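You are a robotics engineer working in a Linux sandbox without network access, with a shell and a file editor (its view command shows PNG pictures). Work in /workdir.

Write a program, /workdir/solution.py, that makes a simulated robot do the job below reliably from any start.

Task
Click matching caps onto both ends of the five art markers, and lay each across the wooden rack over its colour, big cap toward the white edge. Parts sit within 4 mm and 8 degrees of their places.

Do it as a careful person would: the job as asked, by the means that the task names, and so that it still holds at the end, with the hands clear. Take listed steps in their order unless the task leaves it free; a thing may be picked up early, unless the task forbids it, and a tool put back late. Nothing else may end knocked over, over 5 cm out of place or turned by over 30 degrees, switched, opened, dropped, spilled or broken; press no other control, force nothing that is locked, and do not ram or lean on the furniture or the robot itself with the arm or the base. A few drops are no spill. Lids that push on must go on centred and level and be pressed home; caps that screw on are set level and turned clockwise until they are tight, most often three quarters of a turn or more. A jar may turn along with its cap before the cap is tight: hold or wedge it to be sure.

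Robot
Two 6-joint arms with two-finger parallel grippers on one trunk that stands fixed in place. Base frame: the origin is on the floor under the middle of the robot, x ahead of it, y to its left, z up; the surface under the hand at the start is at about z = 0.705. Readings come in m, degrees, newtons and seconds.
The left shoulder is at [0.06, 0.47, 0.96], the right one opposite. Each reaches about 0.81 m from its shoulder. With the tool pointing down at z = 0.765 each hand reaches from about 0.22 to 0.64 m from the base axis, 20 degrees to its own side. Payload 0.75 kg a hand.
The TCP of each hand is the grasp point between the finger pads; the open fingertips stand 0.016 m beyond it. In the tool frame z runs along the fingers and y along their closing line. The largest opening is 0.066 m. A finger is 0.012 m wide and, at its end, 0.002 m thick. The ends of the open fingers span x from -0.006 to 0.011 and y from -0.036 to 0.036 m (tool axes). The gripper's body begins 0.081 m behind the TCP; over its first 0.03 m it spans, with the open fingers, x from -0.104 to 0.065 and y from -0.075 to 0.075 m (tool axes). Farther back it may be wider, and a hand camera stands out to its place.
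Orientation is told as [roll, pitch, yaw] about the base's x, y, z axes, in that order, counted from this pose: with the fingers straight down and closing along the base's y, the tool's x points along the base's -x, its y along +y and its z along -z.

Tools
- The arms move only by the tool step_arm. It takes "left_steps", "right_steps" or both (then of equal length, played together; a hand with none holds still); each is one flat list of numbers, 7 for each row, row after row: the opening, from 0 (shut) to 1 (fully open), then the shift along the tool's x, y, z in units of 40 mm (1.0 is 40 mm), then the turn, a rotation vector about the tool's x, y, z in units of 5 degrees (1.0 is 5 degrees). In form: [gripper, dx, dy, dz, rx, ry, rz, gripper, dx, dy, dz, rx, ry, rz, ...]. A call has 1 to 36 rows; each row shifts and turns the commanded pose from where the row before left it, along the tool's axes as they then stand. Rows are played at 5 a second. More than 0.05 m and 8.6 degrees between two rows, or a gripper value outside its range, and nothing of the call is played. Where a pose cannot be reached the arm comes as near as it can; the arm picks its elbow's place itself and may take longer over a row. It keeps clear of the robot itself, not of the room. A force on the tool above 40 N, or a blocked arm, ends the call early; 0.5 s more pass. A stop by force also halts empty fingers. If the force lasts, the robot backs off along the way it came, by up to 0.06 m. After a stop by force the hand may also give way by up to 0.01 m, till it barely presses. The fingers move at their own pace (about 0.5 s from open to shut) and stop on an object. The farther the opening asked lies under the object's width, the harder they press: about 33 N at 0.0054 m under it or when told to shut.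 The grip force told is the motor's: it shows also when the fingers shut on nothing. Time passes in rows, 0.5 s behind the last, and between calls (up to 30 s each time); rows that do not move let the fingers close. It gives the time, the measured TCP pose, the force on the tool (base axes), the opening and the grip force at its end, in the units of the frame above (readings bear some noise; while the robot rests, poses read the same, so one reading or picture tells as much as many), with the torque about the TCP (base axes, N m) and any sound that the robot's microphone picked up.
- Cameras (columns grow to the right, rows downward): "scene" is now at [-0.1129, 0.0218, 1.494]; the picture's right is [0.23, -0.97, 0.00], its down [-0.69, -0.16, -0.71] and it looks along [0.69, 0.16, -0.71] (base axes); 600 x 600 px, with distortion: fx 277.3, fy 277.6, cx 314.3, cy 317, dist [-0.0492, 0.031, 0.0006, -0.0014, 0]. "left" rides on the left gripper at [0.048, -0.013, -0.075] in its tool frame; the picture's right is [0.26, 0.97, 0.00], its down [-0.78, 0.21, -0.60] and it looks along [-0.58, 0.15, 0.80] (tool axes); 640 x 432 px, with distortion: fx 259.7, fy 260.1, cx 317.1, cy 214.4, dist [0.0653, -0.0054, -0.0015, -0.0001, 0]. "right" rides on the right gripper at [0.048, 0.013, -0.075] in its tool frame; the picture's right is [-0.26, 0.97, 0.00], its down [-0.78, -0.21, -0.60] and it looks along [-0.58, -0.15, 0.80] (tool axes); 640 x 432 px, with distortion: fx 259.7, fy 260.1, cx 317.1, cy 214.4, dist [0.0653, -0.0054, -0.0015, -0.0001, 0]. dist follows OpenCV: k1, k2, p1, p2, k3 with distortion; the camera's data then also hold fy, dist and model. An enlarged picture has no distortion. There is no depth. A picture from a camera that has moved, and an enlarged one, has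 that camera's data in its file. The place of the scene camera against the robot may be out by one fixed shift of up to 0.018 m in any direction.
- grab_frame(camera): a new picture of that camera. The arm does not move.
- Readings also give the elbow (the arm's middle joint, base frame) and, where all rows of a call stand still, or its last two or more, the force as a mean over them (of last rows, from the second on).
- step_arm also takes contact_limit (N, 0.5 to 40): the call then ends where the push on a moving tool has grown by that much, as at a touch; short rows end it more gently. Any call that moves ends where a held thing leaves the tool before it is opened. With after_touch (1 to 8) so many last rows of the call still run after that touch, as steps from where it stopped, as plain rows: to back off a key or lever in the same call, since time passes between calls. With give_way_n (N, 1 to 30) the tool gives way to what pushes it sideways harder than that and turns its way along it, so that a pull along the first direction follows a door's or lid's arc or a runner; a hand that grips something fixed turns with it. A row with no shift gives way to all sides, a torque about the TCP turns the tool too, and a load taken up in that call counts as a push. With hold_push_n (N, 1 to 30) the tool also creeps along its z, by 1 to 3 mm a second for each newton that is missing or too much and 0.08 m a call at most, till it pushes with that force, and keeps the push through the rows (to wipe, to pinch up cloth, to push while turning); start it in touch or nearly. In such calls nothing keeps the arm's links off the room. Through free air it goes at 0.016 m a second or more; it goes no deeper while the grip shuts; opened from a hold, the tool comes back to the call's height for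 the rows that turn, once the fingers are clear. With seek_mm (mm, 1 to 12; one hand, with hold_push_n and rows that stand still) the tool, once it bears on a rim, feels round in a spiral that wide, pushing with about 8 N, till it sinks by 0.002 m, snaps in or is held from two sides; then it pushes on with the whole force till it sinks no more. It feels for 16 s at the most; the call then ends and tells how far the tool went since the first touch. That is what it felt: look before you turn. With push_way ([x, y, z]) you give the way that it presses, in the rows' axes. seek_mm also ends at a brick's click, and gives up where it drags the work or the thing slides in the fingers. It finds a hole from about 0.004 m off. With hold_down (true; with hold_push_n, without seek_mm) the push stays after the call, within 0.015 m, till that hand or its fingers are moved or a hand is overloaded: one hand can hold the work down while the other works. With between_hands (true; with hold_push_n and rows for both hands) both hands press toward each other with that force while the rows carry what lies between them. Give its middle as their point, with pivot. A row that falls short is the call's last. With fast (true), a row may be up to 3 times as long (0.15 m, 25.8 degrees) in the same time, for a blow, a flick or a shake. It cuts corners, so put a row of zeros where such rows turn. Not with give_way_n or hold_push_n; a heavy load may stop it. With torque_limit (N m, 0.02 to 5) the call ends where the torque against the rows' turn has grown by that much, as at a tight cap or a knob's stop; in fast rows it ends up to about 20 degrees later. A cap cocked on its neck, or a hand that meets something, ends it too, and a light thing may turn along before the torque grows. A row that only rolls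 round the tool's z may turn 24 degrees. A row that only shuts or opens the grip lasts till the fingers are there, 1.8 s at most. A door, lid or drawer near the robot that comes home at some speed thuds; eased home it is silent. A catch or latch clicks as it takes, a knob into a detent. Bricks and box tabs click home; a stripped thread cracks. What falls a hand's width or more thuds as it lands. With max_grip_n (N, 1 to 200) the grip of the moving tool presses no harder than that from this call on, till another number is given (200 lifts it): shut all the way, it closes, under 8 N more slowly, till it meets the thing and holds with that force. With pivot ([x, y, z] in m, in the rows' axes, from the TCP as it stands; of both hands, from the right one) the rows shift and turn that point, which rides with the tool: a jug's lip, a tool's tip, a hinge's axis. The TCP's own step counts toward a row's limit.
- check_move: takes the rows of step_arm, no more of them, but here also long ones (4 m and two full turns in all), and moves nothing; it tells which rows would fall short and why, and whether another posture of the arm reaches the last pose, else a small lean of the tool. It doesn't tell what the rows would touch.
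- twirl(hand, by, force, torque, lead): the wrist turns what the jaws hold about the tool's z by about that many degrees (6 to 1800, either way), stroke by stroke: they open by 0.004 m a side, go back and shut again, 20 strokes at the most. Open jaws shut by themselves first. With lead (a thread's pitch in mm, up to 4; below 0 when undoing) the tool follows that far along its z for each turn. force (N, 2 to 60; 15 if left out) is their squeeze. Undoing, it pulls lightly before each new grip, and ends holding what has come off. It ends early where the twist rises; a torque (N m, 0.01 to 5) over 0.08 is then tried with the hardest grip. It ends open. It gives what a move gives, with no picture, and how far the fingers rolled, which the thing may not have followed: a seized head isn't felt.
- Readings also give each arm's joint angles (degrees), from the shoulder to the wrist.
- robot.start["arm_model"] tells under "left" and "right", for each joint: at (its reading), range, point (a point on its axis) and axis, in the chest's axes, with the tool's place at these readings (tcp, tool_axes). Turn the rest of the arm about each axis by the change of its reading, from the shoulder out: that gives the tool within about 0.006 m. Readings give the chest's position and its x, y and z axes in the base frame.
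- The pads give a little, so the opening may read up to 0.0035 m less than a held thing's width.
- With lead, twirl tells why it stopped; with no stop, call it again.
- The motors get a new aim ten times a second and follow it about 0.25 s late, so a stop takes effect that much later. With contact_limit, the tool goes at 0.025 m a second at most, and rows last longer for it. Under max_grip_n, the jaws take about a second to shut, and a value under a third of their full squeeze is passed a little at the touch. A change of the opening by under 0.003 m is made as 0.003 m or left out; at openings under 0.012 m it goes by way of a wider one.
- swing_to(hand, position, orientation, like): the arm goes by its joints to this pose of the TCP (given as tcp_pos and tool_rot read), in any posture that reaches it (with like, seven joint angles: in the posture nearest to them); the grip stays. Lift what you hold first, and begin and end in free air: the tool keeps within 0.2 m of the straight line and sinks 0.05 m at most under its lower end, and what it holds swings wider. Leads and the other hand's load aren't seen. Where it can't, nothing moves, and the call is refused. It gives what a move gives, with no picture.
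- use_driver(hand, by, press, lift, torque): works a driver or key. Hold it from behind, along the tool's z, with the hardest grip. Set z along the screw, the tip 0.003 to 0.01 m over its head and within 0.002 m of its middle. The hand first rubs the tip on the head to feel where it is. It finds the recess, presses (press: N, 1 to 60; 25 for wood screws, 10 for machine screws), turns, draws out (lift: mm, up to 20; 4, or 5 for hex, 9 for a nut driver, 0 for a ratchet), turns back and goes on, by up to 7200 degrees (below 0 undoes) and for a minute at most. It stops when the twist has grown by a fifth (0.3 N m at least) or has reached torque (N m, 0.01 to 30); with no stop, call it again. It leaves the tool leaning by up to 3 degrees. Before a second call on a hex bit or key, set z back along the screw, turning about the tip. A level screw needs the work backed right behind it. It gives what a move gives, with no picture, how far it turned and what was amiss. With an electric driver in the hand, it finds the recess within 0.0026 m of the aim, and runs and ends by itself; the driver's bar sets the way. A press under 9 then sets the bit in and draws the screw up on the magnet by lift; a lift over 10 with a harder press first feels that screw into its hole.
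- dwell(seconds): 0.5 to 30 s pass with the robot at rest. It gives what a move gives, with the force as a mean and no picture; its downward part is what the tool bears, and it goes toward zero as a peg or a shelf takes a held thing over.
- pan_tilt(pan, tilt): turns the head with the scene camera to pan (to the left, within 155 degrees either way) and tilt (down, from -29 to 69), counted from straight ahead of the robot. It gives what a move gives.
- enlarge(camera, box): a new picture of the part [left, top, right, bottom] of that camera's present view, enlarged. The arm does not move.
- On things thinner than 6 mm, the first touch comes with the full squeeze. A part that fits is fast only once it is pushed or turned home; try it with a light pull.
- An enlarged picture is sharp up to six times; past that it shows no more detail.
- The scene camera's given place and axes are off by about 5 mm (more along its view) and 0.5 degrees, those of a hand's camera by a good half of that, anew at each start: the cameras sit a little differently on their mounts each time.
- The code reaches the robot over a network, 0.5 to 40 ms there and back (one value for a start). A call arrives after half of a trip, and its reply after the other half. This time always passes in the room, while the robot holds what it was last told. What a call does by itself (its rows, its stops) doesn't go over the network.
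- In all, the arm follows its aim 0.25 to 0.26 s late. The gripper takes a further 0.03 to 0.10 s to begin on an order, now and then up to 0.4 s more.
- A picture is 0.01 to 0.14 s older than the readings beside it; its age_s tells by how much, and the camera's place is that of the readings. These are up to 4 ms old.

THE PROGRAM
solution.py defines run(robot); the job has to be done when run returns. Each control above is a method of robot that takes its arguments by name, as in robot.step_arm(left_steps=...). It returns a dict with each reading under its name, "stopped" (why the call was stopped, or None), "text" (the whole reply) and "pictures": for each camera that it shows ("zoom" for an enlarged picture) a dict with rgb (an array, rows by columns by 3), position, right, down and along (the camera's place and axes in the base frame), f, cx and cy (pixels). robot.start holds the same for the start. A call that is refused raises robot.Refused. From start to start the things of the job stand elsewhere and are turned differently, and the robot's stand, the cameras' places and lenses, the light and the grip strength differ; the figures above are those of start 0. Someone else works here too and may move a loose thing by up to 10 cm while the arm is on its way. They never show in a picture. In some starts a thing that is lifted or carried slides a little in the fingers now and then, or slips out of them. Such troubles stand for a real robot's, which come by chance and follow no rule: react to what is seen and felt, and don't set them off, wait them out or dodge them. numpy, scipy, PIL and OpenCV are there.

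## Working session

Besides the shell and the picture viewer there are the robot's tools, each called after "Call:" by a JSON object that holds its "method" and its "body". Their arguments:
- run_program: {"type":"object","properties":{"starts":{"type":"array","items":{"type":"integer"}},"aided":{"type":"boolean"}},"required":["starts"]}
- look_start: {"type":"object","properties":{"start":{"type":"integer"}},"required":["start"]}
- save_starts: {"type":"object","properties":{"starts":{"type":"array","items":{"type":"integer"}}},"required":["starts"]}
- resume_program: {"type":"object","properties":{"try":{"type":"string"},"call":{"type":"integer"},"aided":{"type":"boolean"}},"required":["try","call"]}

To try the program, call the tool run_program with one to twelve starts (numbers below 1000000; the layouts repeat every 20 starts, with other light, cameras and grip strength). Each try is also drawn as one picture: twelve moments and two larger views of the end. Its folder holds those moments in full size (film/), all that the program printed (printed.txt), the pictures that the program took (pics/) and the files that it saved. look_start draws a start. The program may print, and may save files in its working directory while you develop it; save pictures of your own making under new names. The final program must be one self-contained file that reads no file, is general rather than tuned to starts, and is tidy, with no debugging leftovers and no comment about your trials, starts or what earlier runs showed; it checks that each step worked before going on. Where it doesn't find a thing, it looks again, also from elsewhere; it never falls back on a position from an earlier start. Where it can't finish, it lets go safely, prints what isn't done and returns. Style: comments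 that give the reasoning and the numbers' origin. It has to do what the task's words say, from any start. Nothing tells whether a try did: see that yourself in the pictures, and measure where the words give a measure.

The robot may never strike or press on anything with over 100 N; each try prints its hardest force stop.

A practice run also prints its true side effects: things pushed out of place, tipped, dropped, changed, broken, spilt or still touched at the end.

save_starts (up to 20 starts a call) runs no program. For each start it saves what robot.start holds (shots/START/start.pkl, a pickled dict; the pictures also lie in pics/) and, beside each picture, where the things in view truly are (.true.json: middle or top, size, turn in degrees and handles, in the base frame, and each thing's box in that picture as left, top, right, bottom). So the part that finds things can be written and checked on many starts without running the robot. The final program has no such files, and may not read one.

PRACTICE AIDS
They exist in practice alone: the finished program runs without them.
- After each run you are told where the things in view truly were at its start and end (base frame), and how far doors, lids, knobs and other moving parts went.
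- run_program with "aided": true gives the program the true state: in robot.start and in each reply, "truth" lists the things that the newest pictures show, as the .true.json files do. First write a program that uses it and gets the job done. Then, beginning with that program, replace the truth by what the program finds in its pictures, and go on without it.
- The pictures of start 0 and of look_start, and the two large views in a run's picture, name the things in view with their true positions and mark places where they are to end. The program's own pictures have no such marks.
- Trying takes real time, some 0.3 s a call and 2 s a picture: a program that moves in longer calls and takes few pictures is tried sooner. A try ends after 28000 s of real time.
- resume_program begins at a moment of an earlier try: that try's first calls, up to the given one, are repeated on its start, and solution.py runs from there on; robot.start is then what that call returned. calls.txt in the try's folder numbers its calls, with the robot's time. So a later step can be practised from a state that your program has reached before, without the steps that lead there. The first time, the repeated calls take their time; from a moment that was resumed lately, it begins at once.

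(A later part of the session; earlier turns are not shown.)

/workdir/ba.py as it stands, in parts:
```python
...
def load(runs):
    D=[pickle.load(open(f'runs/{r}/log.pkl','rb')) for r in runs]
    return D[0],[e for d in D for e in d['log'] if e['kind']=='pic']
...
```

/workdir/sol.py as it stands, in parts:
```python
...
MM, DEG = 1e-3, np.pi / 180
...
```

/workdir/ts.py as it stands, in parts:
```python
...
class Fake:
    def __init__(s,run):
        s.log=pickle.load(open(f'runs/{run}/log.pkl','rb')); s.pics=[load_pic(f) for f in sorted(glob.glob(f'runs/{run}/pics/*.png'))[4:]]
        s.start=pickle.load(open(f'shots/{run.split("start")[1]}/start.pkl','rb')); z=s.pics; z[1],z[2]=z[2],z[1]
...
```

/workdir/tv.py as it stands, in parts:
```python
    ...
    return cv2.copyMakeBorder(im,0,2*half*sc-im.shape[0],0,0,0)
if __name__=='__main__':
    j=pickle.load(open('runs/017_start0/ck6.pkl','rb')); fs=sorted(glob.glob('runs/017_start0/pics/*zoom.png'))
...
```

Call:
{"method": "run_program", "body": {"starts": [17,13,1,9,12,5,6,3,15,11], "aided": true}}

```text
start 17: the program ran to its end; ended at 3117 s after 1698 calls; force stops 0; side effects: none; picture: runs/018_start17/film.png
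truly, at the start (base frame, m): wooden marker rack middle [0.569, -0.089, 0.726], turned -21.0 degrees; red art marker middle [0.523, 0.15, 0.721], turned 101.0 degrees; yellow art marker middle [0.432, 0.145, 0.721], turned 110.0 degrees; green art marker middle [0.371, 0.129, 0.721], turned 102.0 degrees; blue art marker middle [0.58, 0.136, 0.721], turned 108.0 degrees; purple art marker middle [0.478, 0.125, 0.721], turned 106.0 degrees; big red art marker cap middle [0.474, -0.228, 0.722], turned 111.0 degrees; small red art marker cap middle [0.415, -0.336, 0.721], turned 107.0 degrees; big yellow art marker cap middle [0.368, -0.234, 0.722], turned 101.0 degrees; small yellow art marker cap middle [0.573, -0.34, 0.721], turned 84.0 degrees; big green art marker cap middle [0.576, -0.232, 0.722], turned 114.0 degrees; small green art marker cap middle [0.472, -0.345, 0.721], turned 88.0 degrees; big blue art marker cap middle [0.426, -0.248, 0.722], turned 120.0 degrees; small blue art marker cap middle [0.518, -0.33, 0.721], turned 102.0 degrees; big purple art marker cap middle [0.519, -0.243, 0.722], turned 97.0 degrees; small purple art marker cap middle [0.371, -0.343, 0.721], turned 92.0 degrees
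truly, at the end (base frame, m): wooden marker rack middle [0.494, -0.119, 0.726], turned -45.0 degrees; red art marker middle [0.366, 0.012, 0.722], turned -180.0 degrees; yellow art marker middle [0.422, 0.011, 0.722], turned 180.0 degrees; green art marker middle [0.396, 0.011, 0.722], turned -1.0 degrees; blue art marker middle [0.447, -0.157, 0.731], turned -42.0 degrees; purple art marker middle [0.416, -0.164, 0.731], turned -45.0 degrees; big red art marker cap middle [0.366, 0.06, 0.722], turned -1.0 degrees; small red art marker cap middle [0.366, -0.063, 0.721], turned 175.0 degrees; big yellow art marker cap middle [0.422, -0.037, 0.722], turned -94.0 degrees; small yellow art marker cap middle [0.422, 0.086, 0.721], turned 52.0 degrees; big green art marker cap middle [0.396, -0.037, 0.722], turned 0.0 degrees; small green art marker cap middle [0.396, 0.086, 0.721], turned -180.0 degrees; big blue art marker cap middle [0.414, -0.193, 0.731], turned 138.0 degrees; small blue art marker cap middle [0.497, -0.102, 0.731], turned -42.0 degrees; big purple art marker cap middle [0.382, -0.198, 0.731], turned 136.0 degrees; small purple art marker cap middle [0.469, -0.11, 0.731], turned 135.0 degrees
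the rack is not where it was: looking again
the rack is not where it was: looking again
the rack is nowhere to be seen: looking again
the rack is nowhere to be seen: looking again
the rack is nowhere to be seen: looking again
the rack is nowhere to be seen: looking again
the rack is nowhere to be seen: looking again
the rack is not where it was: looking again
the rack is nowhere to be seen: looking again
the rack is nowhere to be seen: looking again
the rack is nowhere to be seen: looking again
the rack is nowhere to be seen: looking again
the rack is nowhere to be seen: looking again
the rack is nowhere to be seen: looking again
the rack is not where it was: looking again
the rack is nowhere to be seen: looking again
the rack is nowhere to be seen: looking again
the rack is nowhere to be seen: looking again
the rack is nowhere to be seen: looking again
the rack is not where it was: looking again
the rack is not where it was: looking again
the rack is nowhere to be seen: looking again
the rack is nowhere to be seen: looking again
the rack is nowhere to be seen: looking again
the rack is nowhere to be seen: looking again
the rack is nowhere to be seen: looking again
the rack is nowhere to be seen: looking again
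the rack is nowhere to be seen: looking again
the rack is nowhere to be seen: looking again
the rack is nowhere to be seen: looking again
the rack is nowhere to be seen: looking again
the rack is nowhere to be seen: looking again
the rack is nowhere to be seen: looking again
the rack is nowhere to be seen: looking again
the rack is nowhere to be seen: looking again
the rack is nowhere to be seen: looking again
the rack is nowhere to be seen: looking again
the rack is nowhere to be seen: looking again
the rack is nowhere to be seen: looking again
the rack is nowhere to be seen: looking again
the rack is nowhere to be seen: looking again
the rack is nowhere to be seen: looking again
the rack is nowhere to be seen: looking again
the rack is nowhere to be seen: looking again
the rack is nowhere to be seen: looking again
the rack is nowhere to be seen: looking again
todo ['red marker', 'yellow marker', 'green marker', 'blue marker', 'purple marker'] 3117.0

start 13: the program ran to its end; ended at 964 s after 716 calls; force stops 0; side effects: none; picture: runs/018_start13/film.png
truly, at the start (base frame, m): wooden marker rack middle [0.524, 0.059, 0.726], turned -152.0 degrees; red art marker middle [0.572, 0.295, 0.721], turned 88.0 degrees; yellow art marker middle [0.481, 0.29, 0.721], turned 97.0 degrees; green art marker middle [0.42, 0.275, 0.721], turned 89.0 degrees; blue art marker middle [0.629, 0.28, 0.721], turned 95.0 degrees; purple art marker middle [0.527, 0.27, 0.721], turned 93.0 degrees; big red art marker cap middle [0.52, -0.083, 0.722], turned 96.0 degrees; small red art marker cap middle [0.46, -0.191, 0.721], turned 105.0 degrees; big yellow art marker cap middle [0.414, -0.088, 0.722], turned 85.0 degrees; small yellow art marker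 cap middle [0.618, -0.195, 0.721], turned 82.0 degrees; big green art marker cap middle [0.622, -0.088, 0.722], turned 99.0 degrees; small green art marker cap middle [0.517, -0.2, 0.721], turned 86.0 degrees; big blue art marker cap middle [0.472, -0.103, 0.722], turned 106.0 degrees; small blue art marker cap middle [0.563, -0.185, 0.721], turned 100.0 degrees; big purple art marker cap middle [0.565, -0.098, 0.722], turned 81.0 degrees; small purple art marker cap middle [0.416, -0.197, 0.721], turned 90.0 degrees
truly, at the end (base frame, m): wooden marker rack middle [0.522, 0.061, 0.726], turned -153.0 degrees; red art marker middle [0.546, 0.002, 0.738], turned 117.0 degrees; yellow art marker middle [0.529, 0.029, 0.738], turned -63.0 degrees; green art marker middle [0.421, 0.275, 0.722], turned 165.0 degrees; blue art marker middle [0.501, 0.086, 0.738], turned -63.0 degrees; purple art marker middle [0.485, 0.114, 0.738], turned -53.0 degrees; big red art marker cap middle [0.503, -0.021, 0.738], turned 117.0 degrees; small red art marker cap middle [0.612, 0.036, 0.738], turned -63.0 degrees; big yellow art marker cap middle [0.486, 0.007, 0.738], turned -63.0 degrees; small yellow art marker cap middle [0.596, 0.064, 0.738], turned 119.0 degrees; big green art marker cap middle [0.623, -0.088, 0.723], turned 8.0 degrees; small green art marker cap middle [0.517, -0.2, 0.721], turned -5.0 degrees; big blue art marker cap middle [0.458, 0.064, 0.738], turned -63.0 degrees; small blue art marker cap middle [0.567, 0.121, 0.738], turned 117.0 degrees; big purple art marker cap middle [0.442, 0.092, 0.738], turned -63.0 degrees; small purple art marker cap middle [0.551, 0.149, 0.738], turned 117.0 degrees
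the small red cap has not clicked on: looking again
the big green cap is out of reach: looking again
the big green cap is out of reach: looking again
the big green cap is out of reach: looking again
the big green cap is out of reach: looking again
the big green cap is out of reach: looking again
the big green cap is out of reach: looking again
the big green cap is out of reach: looking again
the big green cap is out of reach: looking again
the big green cap is out of reach: looking again
the big green cap is out of reach: looking again
todo ['green marker'] 964.3

start 1: the program ran to its end; ended at 1080 s after 744 calls; force stops 0; side effects: none; picture: runs/018_start1/film.png
truly, at the start (base frame, m): wooden marker rack middle [0.544, 0.035, 0.726], turned 7.0 degrees; red art marker middle [0.527, 0.222, 0.721], turned 97.0 degrees; yellow art marker middle [0.437, 0.218, 0.721], turned 106.0 degrees; green art marker middle [0.375, 0.203, 0.721], turned 98.0 degrees; blue art marker middle [0.585, 0.207, 0.721], turned 104.0 degrees; purple art marker middle [0.482, 0.198, 0.721], turned 102.0 degrees; big red art marker cap middle [0.473, -0.155, 0.722], turned 107.0 degrees; small red art marker cap middle [0.413, -0.262, 0.721], turned 105.0 degrees; big yellow art marker cap middle [0.367, -0.16, 0.722], turned 96.0 degrees; small yellow art marker cap middle [0.571, -0.268, 0.721], turned 82.0 degrees; big green art marker cap middle [0.576, -0.161, 0.722], turned 110.0 degrees; small green art marker cap middle [0.47, -0.272, 0.721], turned 86.0 degrees; big blue art marker cap middle [0.425, -0.174, 0.722], turned 116.0 degrees; small blue art marker cap middle [0.516, -0.258, 0.721], turned 100.0 degrees; big purple art marker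 cap middle [0.518, -0.17, 0.722], turned 92.0 degrees; small purple art marker cap middle [0.369, -0.269, 0.721], turned 90.0 degrees
truly, at the end (base frame, m): wooden marker rack middle [0.536, 0.048, 0.726], turned 7.0 degrees; red art marker middle [0.538, 0.113, 0.738], turned -87.0 degrees; yellow art marker middle [0.541, 0.081, 0.738], turned -83.0 degrees; green art marker middle [0.541, 0.049, 0.738], turned -83.0 degrees; blue art marker middle [0.548, 0.017, 0.738], turned -83.0 degrees; purple art marker middle [0.55, -0.015, 0.738], turned 97.0 degrees; big red art marker cap middle [0.586, 0.118, 0.738], turned 97.0 degrees; small red art marker cap middle [0.464, 0.104, 0.738], turned -83.0 degrees; big yellow art marker cap middle [0.588, 0.086, 0.738], turned 97.0 degrees; small yellow art marker cap middle [0.466, 0.072, 0.738], turned -83.0 degrees; big green art marker cap middle [0.589, 0.054, 0.738], turned 97.0 degrees; small green art marker cap middle [0.466, 0.04, 0.738], turned -83.0 degrees; big blue art marker cap middle [0.595, 0.023, 0.738], turned 97.0 degrees; small blue art marker cap middle [0.473, 0.008, 0.738], turned -83.0 degrees; big purple art marker cap middle [0.597, -0.009, 0.738], turned -83.0 degrees; small purple art marker cap middle [0.475, -0.024, 0.738], turned 97.0 degrees
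todo [] 1079.4

start 9: the program ran to its end; ended at 1032 s after 662 calls; force stops 0; side effects: none; picture: runs/018_start9/film.png
truly, at the start (base frame, m): wooden marker rack middle [0.527, 0.07, 0.725], turned 78.0 degrees; red art marker middle [0.422, 0.245, 0.721], turned 106.0 degrees; yellow art marker middle [0.331, 0.24, 0.721], turned 115.0 degrees; green art marker middle [0.27, 0.225, 0.721], turned 107.0 degrees; blue art marker middle [0.479, 0.23, 0.721], turned 113.0 degrees; purple art marker middle [0.377, 0.22, 0.721], turned 111.0 degrees; big red art marker cap middle [0.37, -0.133, 0.722], turned 118.0 degrees; small red art marker cap middle [0.31, -0.241, 0.721], turned 107.0 degrees; big yellow art marker cap middle [0.264, -0.138, 0.722], turned 108.0 degrees; small yellow art marker cap middle [0.468, -0.245, 0.721], turned 84.0 degrees; big green art marker cap middle [0.472, -0.138, 0.722], turned 121.0 degrees; small green art marker cap middle [0.367, -0.25, 0.721], turned 88.0 degrees; big blue art marker cap middle [0.322, -0.153, 0.722], turned 126.0 degrees; small blue art marker cap middle [0.413, -0.235, 0.721], turned 102.0 degrees; big purple art marker cap middle [0.415, -0.148, 0.722], turned 104.0 degrees; small purple art marker cap middle [0.266, -0.247, 0.721], turned 92.0 degrees
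truly, at the end (base frame, m): wooden marker rack middle [0.518, 0.073, 0.726], turned 81.0 degrees; red art marker middle [0.456, 0.092, 0.738], turned -9.0 degrees; yellow art marker middle [0.487, 0.084, 0.738], turned -9.0 degrees; green art marker middle [0.27, 0.225, 0.722], turned -1.0 degrees; blue art marker middle [0.551, 0.077, 0.738], turned -9.0 degrees; purple art marker middle [0.583, 0.071, 0.738], turned -9.0 degrees; big red art marker cap middle [0.464, 0.139, 0.738], turned 171.0 degrees; small red art marker cap middle [0.445, 0.018, 0.738], turned -9.0 degrees; big yellow art marker cap middle [0.495, 0.132, 0.738], turned 171.0 degrees; small yellow art marker cap middle [0.476, 0.01, 0.738], turned -9.0 degrees; big green art marker cap middle [0.472, -0.138, 0.723], turned 48.0 degrees; small green art marker cap middle [0.367, -0.25, 0.721], turned -173.0 degrees; big blue art marker cap middle [0.558, 0.124, 0.738], turned 171.0 degrees; small blue art marker cap middle [0.54, 0.003, 0.738], turned -9.0 degrees; big purple art marker cap middle [0.59, 0.118, 0.738], turned -9.0 degrees; small purple art marker cap middle [0.571, -0.003, 0.738], turned 171.0 degrees
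the rack is not where it was: looking again
the big green cap is not where it was: looking again
the big green cap is not where it was: looking again
the big green cap is not where it was: looking again
the big green cap is not where it was: looking again
the big green cap is not where it was: looking again
the big green cap is not where it was: looking again
the big green cap is not where it was: looking again
the big green cap is not where it was: looking again
the big green cap is not where it was: looking again
the big green cap is not where it was: looking again
todo ['green marker'] 1031.8

start 12: the program ran to its end; ended at 2017 s after 1252 calls; force stops 0; side effects: none; picture: runs/018_start12/film.png
truly, at the start (base frame, m): wooden marker rack middle [0.498, 0.065, 0.726], turned -125.0 degrees; red art marker middle [0.422, 0.245, 0.721], turned 105.0 degrees; yellow art marker middle [0.331, 0.24, 0.721], turned 114.0 degrees; green art marker middle [0.27, 0.225, 0.721], turned 106.0 degrees; blue art marker middle [0.479, 0.23, 0.721], turned 112.0 degrees; purple art marker middle [0.377, 0.22, 0.721], turned 110.0 degrees; big red art marker cap middle [0.37, -0.133, 0.722], turned 116.0 degrees; small red art marker cap middle [0.31, -0.241, 0.721], turned 107.0 degrees; big yellow art marker cap middle [0.264, -0.138, 0.722], turned 106.0 degrees; small yellow art marker cap middle [0.468, -0.245, 0.721], turned 84.0 degrees; big green art marker cap middle [0.473, -0.138, 0.722], turned 119.0 degrees; small green art marker cap middle [0.367, -0.25, 0.721], turned 88.0 degrees; big blue art marker cap middle [0.322, -0.152, 0.722], turned 124.0 degrees; small blue art marker cap middle [0.413, -0.235, 0.721], turned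 102.0 degrees; big purple art marker cap middle [0.415, -0.148, 0.722], turned 102.0 degrees; small purple art marker cap middle [0.266, -0.247, 0.721], turned 92.0 degrees
truly, at the end (base frame, m): wooden marker rack middle [0.444, 0.114, 0.726], turned -120.0 degrees; red art marker middle [0.325, 0.011, 0.722], turned -46.0 degrees; yellow art marker middle [0.469, 0.094, 0.738], turned -30.0 degrees; green art marker middle [0.439, 0.106, 0.738], turned -30.0 degrees; blue art marker middle [0.412, 0.123, 0.738], turned -30.0 degrees; purple art marker middle [0.384, 0.139, 0.738], turned -30.0 degrees; big red art marker cap middle [0.359, 0.045, 0.722], turned 47.0 degrees; small red art marker cap middle [0.272, -0.041, 0.721], turned 141.0 degrees; big yellow art marker cap middle [0.445, 0.053, 0.738], turned 151.0 degrees; small yellow art marker cap middle [0.462, -0.018, 0.721], turned -101.0 degrees; big green art marker cap middle [0.415, 0.064, 0.738], turned -30.0 degrees; small green art marker cap middle [0.476, 0.171, 0.738], turned 150.0 degrees; big blue art marker cap middle [0.387, 0.079, 0.737], turned -113.0 degrees; small blue art marker cap middle [0.449, 0.188, 0.738], turned 150.0 degrees; big purple art marker cap middle [0.36, 0.098, 0.738], turned -30.0 degrees; small purple art marker cap middle [0.422, 0.205, 0.738], turned 150.0 degrees
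the yellow marker is not where it was: looking again
the yellow marker is not where it was: looking again
the yellow marker is nowhere to be seen: looking again
the red marker is not where it was: looking again
the yellow marker is nowhere to be seen: looking again
the yellow marker is nowhere to be seen: looking again
the yellow marker is nowhere to be seen: looking again
the yellow marker is nowhere to be seen: looking again
the rack is not where it was: looking again
the rack is not where it was: looking again
the green marker is nowhere to be seen: looking again
the blue marker is not where it was: looking again
todo ['red marker', 'yellow marker'] 2016.5

start 5: the program ran to its end; ended at 1696 s after 1006 calls; force stops 2, the hardest at 40 N; side effects: none; picture: runs/018_start5/film.png
truly, at the start (base frame, m): wooden marker rack middle [0.564, 0.073, 0.727], turned -74.0 degrees; red art marker middle [0.472, 0.345, 0.721], turned 92.0 degrees; yellow art marker middle [0.381, 0.34, 0.721], turned 101.0 degrees; green art marker middle [0.32, 0.325, 0.721], turned 93.0 degrees; blue art marker middle [0.529, 0.33, 0.721], turned 99.0 degrees; purple art marker middle [0.427, 0.32, 0.721], turned 97.0 degrees; big red art marker cap middle [0.42, -0.033, 0.722], turned 101.0 degrees; small red art marker cap middle [0.36, -0.141, 0.721], turned 105.0 degrees; big yellow art marker cap middle [0.314, -0.038, 0.722], turned 90.0 degrees; small yellow art marker cap middle [0.518, -0.145, 0.721], turned 82.0 degrees; big green art marker cap middle [0.522, -0.038, 0.722], turned 104.0 degrees; small green art marker cap middle [0.417, -0.15, 0.721], turned 86.0 degrees; big blue art marker cap middle [0.372, -0.053, 0.722], turned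 110.0 degrees; small blue art marker cap middle [0.463, -0.135, 0.721], turned 100.0 degrees; big purple art marker cap middle [0.465, -0.048, 0.722], turned 86.0 degrees; small purple art marker cap middle [0.316, -0.147, 0.721], turned 90.0 degrees
truly, at the end (base frame, m): wooden marker rack middle [0.562, 0.077, 0.726], turned -73.0 degrees; red art marker middle [0.327, -0.134, 0.722], turned 27.0 degrees; yellow art marker middle [0.381, 0.34, 0.722], turned 139.0 degrees; green art marker middle [0.564, 0.071, 0.738], turned 17.0 degrees; blue art marker middle [0.534, 0.059, 0.738], turned 17.0 degrees; purple art marker middle [0.503, 0.052, 0.738], turned 18.0 degrees; big red art marker cap middle [0.349, -0.176, 0.722], turned 28.0 degrees; small yellow art marker cap middle [0.518, -0.145, 0.721], turned 174.0 degrees; big green art marker cap middle [0.578, 0.025, 0.738], turned 17.0 degrees; small green art marker cap middle [0.542, 0.143, 0.738], turned -163.0 degrees; big blue art marker cap middle [0.548, 0.014, 0.738], turned 17.0 degrees; small blue art marker cap middle [0.512, 0.131, 0.738], turned -163.0 degrees; big purple art marker cap middle [0.517, 0.006, 0.738], turned 17.0 degrees; small purple art marker cap middle [0.481, 0.123, 0.738], turned 17.0 degrees; empty white-tipped pen middle [0.604, 0.387, 0.709], turned -83.0 degrees; red pencil middle [0.612, -0.555, 0.708], turned 2.0 degrees
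stopped in row 3 (right hand): the force on the tool passed its limit at 40 N (the readings are from after the stop); the commanded pose is now the measured one
out of reach: looking again
stopped in row 3 (right hand): the force on the tool passed its limit at 40 N (the readings are from after the stop); the commanded pose is now the measured one: looking again
the red marker is not in the hand: looking again
the small red cap is not in the hand: looking again
the small red cap is nowhere to be seen: looking again
the small red cap is nowhere to be seen: looking again
the small red cap is nowhere to be seen: looking again
the small red cap is nowhere to be seen: looking again
the small red cap is nowhere to be seen: looking again
the small red cap is nowhere to be seen: looking again
the small red cap is nowhere to be seen: looking again
the small red cap is nowhere to be seen: looking again
the small red cap is nowhere to be seen: looking again
the big yellow cap is nowhere to be seen: looking again
the big yellow cap is nowhere to be seen: looking again
the big yellow cap is nowhere to be seen: looking again
the big yellow cap is nowhere to be seen: looking again
the big yellow cap is nowhere to be seen: looking again
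the big yellow cap is nowhere to be seen: looking again
the big yellow cap is nowhere to be seen: looking again
the big yellow cap is nowhere to be seen: looking again
the big yellow cap is nowhere to be seen: looking again
the big yellow cap is nowhere to be seen: looking again
todo ['red marker', 'yellow marker'] 1695.7

start 6: the program ran to its end; ended at 977 s after 708 calls; force stops 0; side effects: none; picture: runs/018_start6/film.png
truly, at the start (base frame, m): wooden marker rack middle [0.504, 0.038, 0.726], turned 96.0 degrees; red art marker middle [0.422, 0.295, 0.721], turned 90.0 degrees; yellow art marker middle [0.331, 0.29, 0.721], turned 100.0 degrees; green art marker middle [0.27, 0.275, 0.721], turned 91.0 degrees; blue art marker middle [0.479, 0.28, 0.721], turned 97.0 degrees; purple art marker middle [0.377, 0.27, 0.721], turned 95.0 degrees; big red art marker cap middle [0.37, -0.083, 0.722], turned 99.0 degrees; small red art marker cap middle [0.31, -0.191, 0.721], turned 105.0 degrees; big yellow art marker cap middle [0.264, -0.088, 0.722], turned 88.0 degrees; small yellow art marker cap middle [0.468, -0.195, 0.721], turned 82.0 degrees; big green art marker cap middle [0.473, -0.088, 0.722], turned 102.0 degrees; small green art marker cap middle [0.367, -0.2, 0.721], turned 86.0 degrees; big blue art marker cap middle [0.322, -0.102, 0.722], turned 109.0 degrees; small blue art marker cap middle [0.413, -0.185, 0.721], turned 100.0 degrees; big purple art marker cap middle [0.415, -0.098, 0.722], turned 84.0 degrees; small purple art marker cap middle [0.266, -0.197, 0.721], turned 90.0 degrees
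truly, at the end (base frame, m): wooden marker rack middle [0.495, 0.043, 0.726], turned 100.0 degrees; red art marker middle [0.431, 0.041, 0.738], turned 10.0 degrees; yellow art marker middle [0.462, 0.047, 0.738], turned 10.0 degrees; green art marker middle [0.494, 0.05, 0.738], turned 10.0 degrees; blue art marker middle [0.525, 0.059, 0.738], turned 10.0 degrees; purple art marker middle [0.557, 0.063, 0.738], turned 10.0 degrees; big red art marker cap middle [0.423, 0.088, 0.738], turned -170.0 degrees; small red art marker cap middle [0.443, -0.033, 0.738], turned 10.0 degrees; big yellow art marker cap middle [0.454, 0.094, 0.738], turned -170.0 degrees; small yellow art marker cap middle [0.475, -0.027, 0.738], turned 10.0 degrees; big green art marker cap middle [0.486, 0.097, 0.738], turned -170.0 degrees; small green art marker cap middle [0.507, -0.024, 0.738], turned 10.0 degrees; big blue art marker cap middle [0.517, 0.106, 0.738], turned -170.0 degrees; small blue art marker cap middle [0.538, -0.015, 0.738], turned 10.0 degrees; big purple art marker cap middle [0.549, 0.111, 0.738], turned -170.0 degrees; small purple art marker cap middle [0.569, -0.011, 0.738], turned 10.0 degrees
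todo [] 977.3

start 3: the program ran to its end; ended at 916 s after 649 calls; force stops 0; side effects: none; picture: runs/018_start3/film.png
truly, at the start (base frame, m): wooden marker rack middle [0.33, 0.159, 0.726], turned 23.0 degrees; red art marker middle [0.473, 0.365, 0.721], turned 74.0 degrees; yellow art marker middle [0.383, 0.362, 0.721], turned 83.0 degrees; green art marker middle [0.321, 0.347, 0.721], turned 75.0 degrees; blue art marker middle [0.531, 0.35, 0.721], turned 81.0 degrees; purple art marker middle [0.428, 0.341, 0.721], turned 79.0 degrees; big red art marker cap middle [0.417, -0.012, 0.722], turned 79.0 degrees; small red art marker cap middle [0.356, -0.119, 0.721], turned 103.0 degrees; big yellow art marker cap middle [0.311, -0.016, 0.722], turned 69.0 degrees; small yellow art marker cap middle [0.514, -0.125, 0.721], turned 80.0 degrees; big green art marker cap middle [0.52, -0.018, 0.722], turned 82.0 degrees; small green art marker cap middle [0.413, -0.129, 0.721], turned 84.0 degrees; big blue art marker cap middle [0.369, -0.031, 0.722], turned 89.0 degrees; small blue art marker cap middle [0.46, -0.115, 0.721], turned 98.0 degrees; big purple art marker cap middle [0.462, -0.027, 0.722], turned 65.0 degrees; small purple art marker cap middle [0.312, -0.125, 0.721], turned 88.0 degrees
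truly, at the end (base frame, m): wooden marker rack middle [0.33, 0.158, 0.726], turned 23.0 degrees; red art marker middle [0.313, 0.221, 0.738], turned 113.0 degrees; yellow art marker middle [0.325, 0.191, 0.738], turned -67.0 degrees; green art marker middle [0.337, 0.161, 0.738], turned -67.0 degrees; blue art marker middle [0.349, 0.132, 0.738], turned 0.0 degrees; purple art marker middle [0.363, 0.102, 0.738], turned -111.0 degrees; big red art marker cap middle [0.358, 0.239, 0.738], turned 113.0 degrees; small red art marker cap middle [0.244, 0.192, 0.738], turned -67.0 degrees; big yellow art marker cap middle [0.369, 0.209, 0.738], turned 113.0 degrees; small yellow art marker cap middle [0.256, 0.162, 0.738], turned -67.0 degrees; big green art marker cap middle [0.382, 0.18, 0.738], turned 113.0 degrees; small green art marker cap middle [0.268, 0.132, 0.738], turned -67.0 degrees; big blue art marker cap middle [0.444, 0.045, 0.723], turned -144.0 degrees; small blue art marker cap middle [0.28, 0.103, 0.738], turned -67.0 degrees; big purple art marker cap middle [0.407, 0.121, 0.738], turned 113.0 degrees; small purple art marker cap middle [0.293, 0.073, 0.738], turned -67.0 degrees
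the blue marker is nowhere to be seen: looking again
todo [] 916.4

start 15: the program ran to its end; ended at 795 s after 589 calls; force stops 0; side effects: none; picture: runs/018_start15/film.png
truly, at the start (base frame, m): wooden marker rack middle [0.459, 0.076, 0.726], turned -1.0 degrees; red art marker middle [0.572, 0.295, 0.721], turned 79.0 degrees; yellow art marker middle [0.481, 0.29, 0.721], turned 88.0 degrees; green art marker middle [0.42, 0.275, 0.721], turned 80.0 degrees; blue art marker middle [0.629, 0.28, 0.721], turned 86.0 degrees; purple art marker middle [0.527, 0.27, 0.721], turned 84.0 degrees; big red art marker cap middle [0.52, -0.083, 0.722], turned 85.0 degrees; small red art marker cap middle [0.46, -0.191, 0.721], turned 104.0 degrees; big yellow art marker cap middle [0.414, -0.088, 0.722], turned 74.0 degrees; small yellow art marker cap middle [0.618, -0.195, 0.721], turned 81.0 degrees; big green art marker cap middle [0.622, -0.088, 0.722], turned 88.0 degrees; small green art marker cap middle [0.517, -0.2, 0.721], turned 85.0 degrees; big blue art marker cap middle [0.472, -0.103, 0.722], turned 94.0 degrees; small blue art marker cap middle [0.563, -0.185, 0.721], turned 99.0 degrees; big purple art marker cap middle [0.565, -0.098, 0.722], turned 70.0 degrees; small purple art marker cap middle [0.416, -0.197, 0.721], turned 89.0 degrees
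truly, at the end (base frame, m): wooden marker rack middle [0.457, 0.078, 0.726], turned -3.0 degrees; red art marker middle [0.469, 0.142, 0.738], turned 88.0 degrees; yellow art marker middle [0.467, 0.11, 0.738], turned -93.0 degrees; green art marker middle [0.42, 0.275, 0.722], turned -1.0 degrees; blue art marker middle [0.464, 0.046, 0.738], turned -93.0 degrees; purple art marker middle [0.463, 0.014, 0.738], turned -93.0 degrees; big red art marker cap middle [0.517, 0.14, 0.738], turned 87.0 degrees; small red art marker cap middle [0.394, 0.145, 0.738], turned -93.0 degrees; big yellow art marker cap middle [0.515, 0.108, 0.738], turned 87.0 degrees; small yellow art marker cap middle [0.392, 0.113, 0.738], turned -93.0 degrees; big green art marker cap middle [0.622, -0.088, 0.723], turned 17.0 degrees; small green art marker cap middle [0.517, -0.2, 0.721], turned -46.0 degrees; big blue art marker cap middle [0.512, 0.044, 0.738], turned 87.0 degrees; small blue art marker cap middle [0.389, 0.049, 0.738], turned -93.0 degrees; big purple art marker cap middle [0.511, 0.012, 0.738], turned 87.0 degrees; small purple art marker cap middle [0.388, 0.017, 0.738], turned -93.0 degrees
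the big green cap is out of reach: looking again
the big green cap is out of reach: looking again
the big green cap is out of reach: looking again
the big green cap is out of reach: looking again
the big green cap is out of reach: looking again
the big green cap is out of reach: looking again
the big green cap is out of reach: looking again
the big green cap is out of reach: looking again
the big green cap is out of reach: looking again
the big green cap is out of reach: looking again
todo ['green marker'] 794.8

start 11: the program ran to its end; ended at 2051 s after 1286 calls; force stops 14, the hardest at 40 N; side effects: none; picture: runs/018_start11/film.png
truly, at the start (base frame, m): wooden marker rack middle [0.492, -0.04, 0.726], turned 136.0 degrees; red art marker middle [0.422, 0.195, 0.721], turned 104.0 degrees; yellow art marker middle [0.331, 0.19, 0.721], turned 112.0 degrees; green art marker middle [0.27, 0.175, 0.721], turned 105.0 degrees; blue art marker middle [0.479, 0.18, 0.721], turned 111.0 degrees; purple art marker middle [0.377, 0.17, 0.721], turned 109.0 degrees; big red art marker cap middle [0.37, -0.183, 0.722], turned 115.0 degrees; small red art marker cap middle [0.31, -0.291, 0.721], turned 106.0 degrees; big yellow art marker cap middle [0.264, -0.188, 0.722], turned 105.0 degrees; small yellow art marker cap middle [0.468, -0.295, 0.721], turned 83.0 degrees; big green art marker cap middle [0.472, -0.188, 0.722], turned 118.0 degrees; small green art marker cap middle [0.367, -0.3, 0.721], turned 87.0 degrees; big blue art marker cap middle [0.322, -0.203, 0.722], turned 123.0 degrees; small blue art marker cap middle [0.413, -0.285, 0.721], turned 101.0 degrees; big purple art marker cap middle [0.415, -0.198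, 0.722], turned 101.0 degrees; small purple art marker cap middle [0.266, -0.297, 0.721], turned 92.0 degrees
truly, at the end (base frame, m): wooden marker rack middle [0.476, -0.118, 0.726], turned 144.0 degrees; red art marker middle [0.292, -0.029, 0.722], turned -180.0 degrees; yellow art marker middle [0.449, -0.177, 0.738], turned 55.0 degrees; green art marker middle [0.468, -0.112, 0.738], turned 54.0 degrees; blue art marker middle [0.345, -0.002, 0.722], turned 180.0 degrees; purple art marker middle [0.401, -0.006, 0.722], turned 180.0 degrees; big red art marker cap middle [0.292, -0.077, 0.722], turned -1.0 degrees; small red art marker cap middle [0.292, 0.046, 0.721], turned 179.0 degrees; big yellow art marker cap middle [0.41, -0.149, 0.739], turned -130.0 degrees; small yellow art marker cap middle [0.509, -0.221, 0.737], turned 51.0 degrees; big green art marker cap middle [0.429, -0.084, 0.738], turned 54.0 degrees; small green art marker cap middle [0.529, -0.156, 0.738], turned -126.0 degrees; big blue art marker cap middle [0.345, -0.05, 0.722], turned -90.0 degrees; small blue art marker cap middle [0.345, 0.073, 0.721], turned 162.0 degrees; big purple art marker cap middle [0.401, -0.054, 0.722], turned -88.0 degrees; small purple art marker cap middle [0.401, 0.069, 0.721], turned 5.0 degrees
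 again
stopped in row 36 (right hand): the force on the tool passed its limit at 40 N (the readings are from after the stop); the commanded pose is now the measured one: looking again
stopped in row 36 (right hand): the force on the tool passed its limit at 40 N (the readings are from after the stop); the commanded pose is now the measured one: looking again
stopped in row 36 (right hand): the force on the tool passed its limit at 40 N (the readings are from after the stop); the commanded pose is now the measured one: looking again
stopped in row 36 (right hand): the force on the tool passed its limit at 40 N (the readings are from after the stop); the commanded pose is now the measured one: looking again
stopped in row 36 (right hand): the force on the tool passed its limit at 40 N (the readings are from after the stop); the commanded pose is now the measured one: looking again
the green marker is not where it was: looking again
the green marker is not where it was: looking again
the green marker is not where it was: looking again
the rack is not where it was: looking again
stopped in row 2 (right hand): the force on the tool passed its limit at 40 N (the readings are from after the stop); the commanded pose is now the measured one: looking again
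stopped in row 2 (right hand): the force on the tool passed its limit at 40 N (the readings are from after the stop); the commanded pose is now the measured one: looking again
stopped in row 5 (right hand): the force on the tool passed its limit at 40 N (the readings are from after the stop); the commanded pose is now the measured one: looking again
stopped in row 3 (right hand): the force on the tool passed its limit at 40 N (the readings are from after the stop); the commanded pose is now the measured one: looking again
stopped in row 3 (right hand): the force on the tool passed its limit at 40 N (the readings are from after the stop); the commanded pose is now the measured one: looking again
the big purple cap is nowhere to be seen: looking again
the rack is not where it was: looking again
the rack is not where it was: looking again
the rack is not where it was: looking again
the rack is not where it was: looking again
the rack is not where it was: looking again
the rack is not where it was: looking again
the rack is not where it was: looking again
the rack is not where it was: looking again
the rack is not where it was: looking again
todo ['red marker', 'yellow marker', 'blue marker', 'purple marker'] 2050.9
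```

```bash
cd /workdir; cat > lg.sh <<'EOF'
#!/bin/bash
# lg.sh run from to [all]
f=runs/$1/out.txt; pat='\] (advance|obs|press|mouth|same|settle|watch|CHECK|fingers|meet|level)'; [ -n "$4" ] && pat="$4"
awk -v a=${2:-0} -v b=${3:-99999} '{n=substr($1,2,length($1)-2)+0; if(n>=a&&n<=b)print}' $f | grep -v -E "$pat" | sed -e 's/  */ /g' -e 's/\[ /[/g' | cut -c1-${W:-200}
EOF
chmod +x lg.sh; ./lg.sh 018_start17 7 420 | grep -v -E "plan|SOUND|sight (big|small)" | head -40; echo; ./lg.sh 018_start9 | grep -E "green|rack" | head -24
```

```text
[14] sight purple marker 0.77 [0.03 -0.16 -0. -0. -0.01 -0.18]
[17] sight purple marker 0.82 [-0.11 0.18 0.01 -0. -0.01 -0.25]
[115] shelve right 0.0 0.0
[119] sight rack 0.61 [-0.17 -0.68 -0.95 -0.29 -0.06 0.54]
[130] misfit [inf inf inf inf 0.17]
[139] sight blue marker 0.81 [-0.08 -1.06 0.01 -0. -0.01 -0.35]
[243] shelve right 0.07505704084184538 5.0
[247] sight rack 0.56 [-0.06 -0.42 -1.58 0.62 0.3 0.54]
[259] locate rack [0.63 0.6 0.6 ] True [579.46 -98.65 724.49] moved [0.2 0.1 -0.67 0.66 -0.76 0.43]
[259] misfit [inf inf inf 0.35 0.19]
[263] sight green marker 0.82 [-0.06 0.42 -0.01 -0. -0.01 -0.28]
[363] shelve right 0.22871420591971475 10.0
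[367] sight rack 0.56 [0.29 0.41 -0.15 -1.47 0.79 0.52]
[378] locate rack [0.6 0.5 0.52 0.15] True [578.29 -98.1 725.72] moved [-1.28 0.14 1.23 1.61 -0.53 1.37]
[378] misfit [inf inf 0.29 0.49 0.37]
[382] sight yellow marker 0.87 [0.01 0.5 -0. -0. -0.02 -0.38]

[6] locate rack [0.72] True [527.22 56.97 723.82] moved None
[6] locate green marker [0.59 0.82] True [271.79 235.73 721.49] moved None
[6] locate big green cap [0.75 0.75 0.41] True [529.5 58.46 721.93] moved None
[6] locate small green cap [0.52 1. 0.27] True [366.65 -257.66 720.7 ] moved None
[131] sight rack 0.46 [0.38 0.66 -0.04 0.69 -0.14 0.74]
[144] locate rack [0.74] True [521.69 56.88 724.05] moved [0.81 6.05 -0.32 0.22 0.33 0.98]
[144] locate big green cap [0.76 0.73 0.71 0.29] True [524.1 58.87 721.94] moved [1.43 6.09 0. -0. 0. 1.14]
[159] sight rack 0.48 [0.16 0.73 0.45 -2.96 -0.03 0.47]
[170] locate big green cap [0.75 0.72 0.71 0.31] True [522.02 59.52 721.94] moved [0.28 2.17 0. -0. 0. 1.21]
[287] sight rack 0.31 [-0.03 0.2 -0.12 3.44 -0. 1.02]
[287] PRINT the rack is not where it was: looking again
[293] locate big green cap [0.75 0.72 0.75 0.32] True [522.06 59.63 721.94] moved [0.12 -0.02 0. 0. 0. -0.04]
[296] sight rack 0.33 [0.2 0.18 0.75 2.32 -0.09 0.77]
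[311] locate big green cap [0.74 0.73 0.71 0.33] True [521.74 59.84 721.94] moved [0.16 0.34 0. -0. 0. 0.03]
[326] sight rack 0.35 [0.31 0.31 0.95 2.05 0.4 0.9 ]
[337] locate big green cap [0.75 0.73 0.73 0.35] True [521.85 59.65 721.94] moved [-0.17 -0.13 0. -0. 0. 0.18]
[339] sight big green cap 0.32 [-0.2 -1.34 0. -0. 0. 0.24]
[339] PRINT the big green cap is not where it was: looking again
[345] locate big green cap [0.74 0.71 0.71 0.32] True [521.88 59.69 721.94] moved [0.05 -0.02 0. -0. 0. 0.07]
[347] sight big green cap 0.32 [-0.22 -1.29 0. -0. 0. 0.29]
[347] PRINT the big green cap is not where it was: looking again
[356] locate big green cap [0.76 0.75 0.72 0.29] True [521.87 59.67 721.95] moved [-0.02 0.01 0. -0. 0. 0.04]
[358] sight big green cap 0.3 [-0.21 -1.36 0. -0. 0. 0.04]
[358] PRINT the big green cap is not where it was: looking again
```

```bash
cd /workdir; ./lg.sh 018_start17 420 720 | grep -v -E "plan|SOUND|sight (big|small)" | head -30; ls runs/018_start17/pics | sed -n '1,12p' | tr '\n' ' '; ls runs/018_start17/pics | wc -l; head -8 runs/018_start17/calls.txt; ./lg.sh 018_start9 0 7
```

```text
[488] shelve right 1.5776058710735432 10.0
[492] sight rack 0.59 [0.67 -0.16 -1. -1.39 0.03 -1.27]
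[506] locate rack [0.54 0.57 0.55 0.09 0. ] True [580.38 -98.94 724.08] moved [2.22 -0.2 -1.67 -2.11 0.16 -1.18]
[506] misfit [inf 0.68 0.56 0.22 0.08]
[510] sight red marker 0.76 [0.04 -0.41 0. 0. 0. -0.52]
[618] shelve right 5.325553229551814 20.0
[622] sight rack 0 False
[622] PRINT the rack is not where it was: looking again
[628] locate rack [0.48 0.09 0.45 0.49 0.1 ] True [581. -99.19 724.47] moved [0.68 -0.02 0.39 -0.26 0.09 0.56]
[628] locate yellow marker [0.06 0.51 0.69 0.15 0.19] True [609.08 -85.22 721.5 ] moved [21.73 -9.46 -16.65 -0.79 0.7 0.59]
[628] locate green marker [0.73 0.48 0.68] True [577.77 -97.41 737.54] moved [-3.48 0.78 0. -0. -0.05 -1.16]
[628] misfit [inf 5.92 0.89 0.27 0.51]
[628] shelve right 1.6013163863964204 25.0
[631] sight rack 0 False
[631] PRINT the rack is not where it was: looking again
[638] locate rack [0.03 0.18 0.22] False [514.08 -119.39 724.04] moved [-56.27 -41.47 0.84 0.07 0.54 -19.88]
[638] locate yellow marker [0.05 0.56 0.87] True [684.79 -221.82 720.14] moved [116.07 -104.5 -1.39 -0.03 -0. -94.46]
[638] locate green marker [0.07 0.49 0.59] True [561.96 -109.1 721.5 ] moved [-14.65 -15.76 -15.67 -1.21 -0.34 -115.67]
[638] locate blue marker [0.08 0.4 0.57] True [491.9 -154.84 721.5 ] moved [-65.29 -50.34 -14.12 -1.2 -0.32 -113.82]
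[638] locate purple marker [0.06 0.39 0.61] True [459.25 -163.69 721.5 ] moved [-93.08 -37.63 -13.51 -1.22 -0.35 -115.73]
[638] misfit [inf inf inf inf inf]
[640] locate rack [0.03 0. 0.23 0.25 0. ] False [733.22 161.91 724.35] moved [55.79 297. -4.93 1.2 3.36 165.1 ]
[642] locate rack [0.03] False [581. -99.19 724.47] moved [0. 0. 0. 0. 0. 0.]
[644] locate rack [0.07 0.13] False [666.81 71.54 723.81] moved [23.55 189.59 -3.58 -1.54 0.8 -39.98]
[646] locate rack [0.05 0.11 0. 0. 0.13] False [625.75 -100.28 724. ] moved [42.51 13.97 -1.2 0.43 1.67 94.16]
[647] lay_down red marker 468 0.2732655781398501 0.0 [0.38 0.02 0.72]
[659] PRINT the rack is nowhere to be seen: looking again
[664] locate rack [0.03 0.22 0.26] False [515.25 -119.98 724.07] moved [-54.97 -41.63 0.86 0.97 0.04 -24.38]
[664] locate green marker [0.07 0.53 0.64] True [564.07 -110.22 718.44] moved [-12.32 -16.15 -18.76 1.17 1.09 -113.95]
[664] locate blue marker [0.08 0.45 0.67] True [499.38 -157.18 712. ] moved [-57.58 -50.17 -23.72 3.13 2.61 -110.58]
000_left.json 000_left.png 000_right.json 000_right.png 000_scene.json 000_scene.png 004_zoom.json 004_zoom.png 006_zoom.json 006_zoom.png 007_zoom.json 007_zoom.png 1260
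1 2.5 s swing_to
2 3.8 s swing_to
3 5.0 s pan_tilt
4 5.0 s enlarge
5 5.1 s enlarge
6 5.2 s enlarge
7 13.7 s step_arm
8 13.7 s grab_frame
[6] locate rack [0.72] True [527.22 56.97 723.82] moved None
[6] locate red marker [0.61 0.83] True [425.19 255.23 721.5 ] moved None
[6] locate yellow marker [0.63 0.87] True [331.58 250.78 721.5 ] moved None
[6] locate green marker [0.59 0.82] True [271.79 235.73 721.49] moved None
[6] locate blue marker [0.6 0.83] True [481.01 240.11 721.5 ] moved None
[6] locate purple marker [0.61 0.85] True [378.64 230.32 721.5 ] moved None
[6] locate big red cap [0.88 0.4 0.31 0.45] True [369.83 -139.37 721.93] moved None
[6] locate small red cap [1. 0.44 0.44 0.29] True [309.48 -247.67 720.7 ] moved None
[6] locate big yellow cap [0.75 0.44 0.27] True [263.75 -144.05 721.93] moved None
[6] locate small yellow cap [0.76 0.51] True [468.21 -253.37 720.7 ] moved None
[6] locate big green cap [0.75 0.75 0.41] True [529.5 58.46 721.93] moved None
[6] locate small green cap [0.52 1. 0.27] True [366.65 -257.66 720.7 ] moved None
[6] locate big blue cap [0.95 0.75 0.35] True [322.14 -158.58 721.93] moved None
[6] locate small blue cap [0.9 0.49 0.43] True [413.48 -242.97 720.7 ] moved None
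[6] locate big purple cap [0.75 0.83 0.4 ] True [415.37 -154.47 721.93] moved None
[6] locate small purple cap [0.84 0.49 0.27] True [265.07 -254.05 720.7 ] moved None
[6] misfit [inf inf inf inf inf]
```

View /workdir/runs/018_start17/film.png

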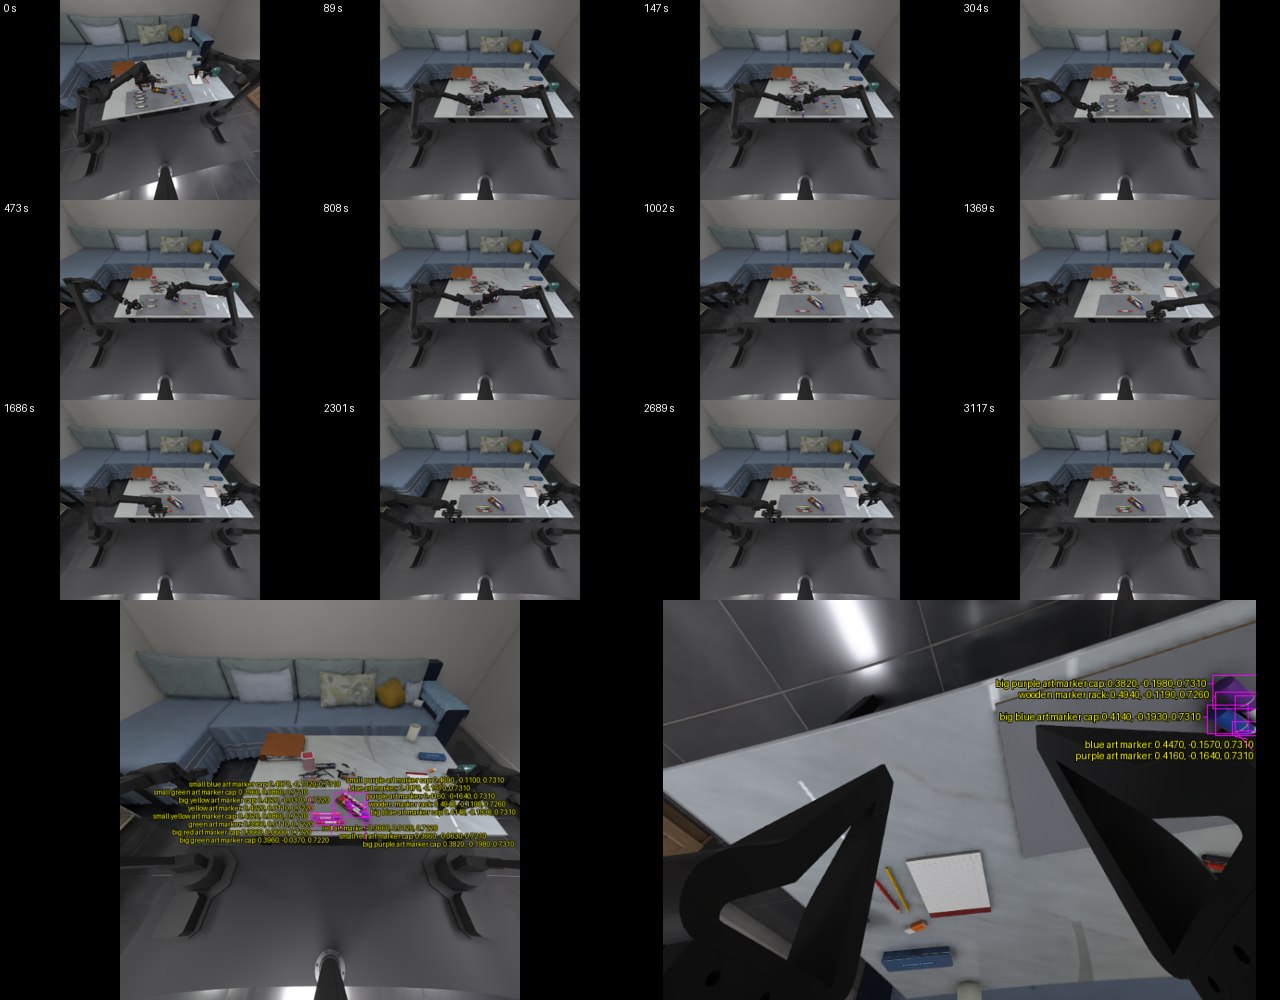

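```bash
cd /workdir; cat > pc.py <<'EOF'
# pc.py run out cols scale n... : montage of the pictures taken at these calls
import sys,pickle,glob,cv2,numpy as np
run,out,cols,sc=sys.argv[1],sys.argv[2],int(sys.argv[3]),float(sys.argv[4])
calls=[l.split() for l in open(f'runs/{run}/calls.txt')]
pn=[int(c[0]) for c in calls if c[3] in('enlarge','grab_frame')]
F=sorted(glob.glob(f'runs/{run}/pics/*.png'),key=lambda f:int(f.split('/')[-1].split('_')[0]))
F=[f for f in F if not f.split('/')[-1].startswith('000')]
def files():
    return dict(zip(pn,F[len(F)-len(pn):]))
if __name__=='__main__':
    M=files(); ims=[]
    for a in sys.argv[5:]:
        n=max(k for k in M if k<=int(a.rstrip('f')))
        im=cv2.imread(f'runs/{run}/fits/{n:03d}.jpg') if a.endswith('f') else cv2.imread(M[n])
        s=sc*432/im.shape[0]; im=cv2.resize(im,None,fx=s,fy=s,interpolation=cv2.INTER_AREA if s<1 else cv2.INTER_CUBIC); cv2.putText(im,str(n),(4,16),0,.55,(0,255,255),2); ims.append(im)
    w=max(i.shape[1] for i in ims); h=max(i.shape[0] for i in ims); R=-(-len(ims)//cols); o=np.zeros((R*h,cols*w,3),np.uint8)
    for k,i in enumerate(ims): o[k//cols*h:k//cols*h+i.shape[0],k%cols*w:k%cols*w+i.shape[1]]=i
    cv2.imwrite(out,o); print(len(F),len(pn))
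EOF
python3 pc.py 018_start17 m.png 3 0.75 492 506 622 628 631 638; ls runs/018_start17/pics | sed -n '13,30p' | tr '\n' ' '
cat > lq.py <<'EOF'
import sys,pickle
from dbg import *
L=pickle.load(open(f'runs/{sys.argv[1]}/log.pkl','rb'))['log']; side=sys.argv[4]
for e in L:
    if int(sys.argv[2])<=e['n']<=int(sys.argv[3]) and e['kind']=='call':
        r=e['r']; print(e['n'],r['clock'],np.array(r[side+'_tcp_pos'])*1000,np.array(r[side+'_tool_rot']).round(0),(e['q'][side]/DEG).round(0),r[side+'_gripper_width'],np.array(r[side+'_contact_force']).round(0),r['stopped'] and 'STOP',r.get('heard',''))
EOF
python3 lq.py 018_start17 612 636 right
```

```text
627 627
010_right.json 010_right.png 014_right.json 014_right.png 019_left.json 019_left.png 023_left.json 023_left.png 029_left.json 029_left.png 035_right.json 035_right.png 041_right.json 041_right.png 047_left.json 047_left.png 048_right.json 048_right.png 612 877.4 [421.3  28.8 794.7] [44.  3. 11.] [43. 54. 66. 53. 49.  1.] 0.0129 [11. -3.  2.] None 
613 878.5 [421.1  28.9 794.6] [44.  3. 11.] [43. 54. 66. 53. 49.  1.] 0.0129 [28.  8.  1.] None 
614 879.7 [421.   29.2 794.6] [44.  3. 11.] [43. 54. 66. 53. 49.  0.] 0.0129 [28.  7.  2.] None snap
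615 881.6 [420.9  28.7 794.8] [44.  3. 11.] [43. 54. 66. 53. 49.  0.] 0.0129 [-11. -10.   2.] None 
616 882.8 [421.   29.1 795.3] [44.  3. 11.] [43. 54. 66. 53. 49.  0.] 0.0129 [-10.  -9.   3.] None 
617 884.1 [420.6  30.  796. ] [44.  3. 11.] [43. 54. 66. 53. 49.  0.] 0.0129 [-9. -8.  2.] None 
618 885.5 [420.8  30.1 796.1] [44.  3. 11.] [43. 54. 66. 53. 49.  0.] 0.0129 [-10.  -8.   1.] None 
619 892.0 [421.7  30.3 796.6] [44.  3. 11.] [43. 54. 66. 53. 49.  0.] 0.0129 [-7. -4.  2.] None 
620 897.6 [517.7   2.2 803.3] [-22.  10. 160.] [  46.   59.   46.    0.   52. -116.] 0.0129 [2. 2. 4.] None 
621 898.6 [518.4   2.4 788.8] [-22.  10. 160.] [  46.   60.   46.   -1.   50. -116.] 0.0129 [4. 3. 4.] None 
623 904.5 [ 426.3 -225.9  792. ] [-21.  11. 160.] [  32.   24.  118.   17.   16. -146.] 0.0129 [11.  6. -8.] None 
624 905.3 [ 426.2 -226.4  792.2] [-21.  11. 160.] [  32.   24.  118.   17.   16. -146.] 0.0129 [11.  7. -8.] None 
625 906.1 [ 424.4 -225.5  789. ] [-21.  11. 160.] [  32.   24.  118.   17.   16. -146.] 0.0129 [-3. -4.  5.] None 
629 911.8 [512.6  -6.4 807.8] [-27.  10. 160.] [  45.   53.   59.    4.   40. -120.] 0.0129 [-15. -16.   2.] None 
630 913.0 [514.5  -6.3 782.5] [-26.  10. 160.] [  45.   56.   58.    4.   39. -119.] 0.0129 [-14. -13.   4.] None 
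632 920.9 [ 453.6 -156.5  776.7] [ 19.  16. -54.] [32. 36. 98. 32. 32. 63.] 0.0129 [13.  8. -7.] None 
633 925.3 [ 425.4 -230.8  786.1] [ -24.   10. -170.] [ 24.  28. 113.  44.  31. 155.] 0.0129 [ 8.  4. -8.] None 
634 926.0 [ 425.4 -231.1  786.1] [ -24.   10. -171.] [ 24.  27. 113.  44.  31. 156.] 0.0129 [ 6.  3. -8.] None 
635 926.9 [ 422.9 -229.8  785.4] [ -24.    9. -171.] [ 24.  27. 113.  43.  31. 157.] 0.0129 [-6. -3.  3.] None 
```

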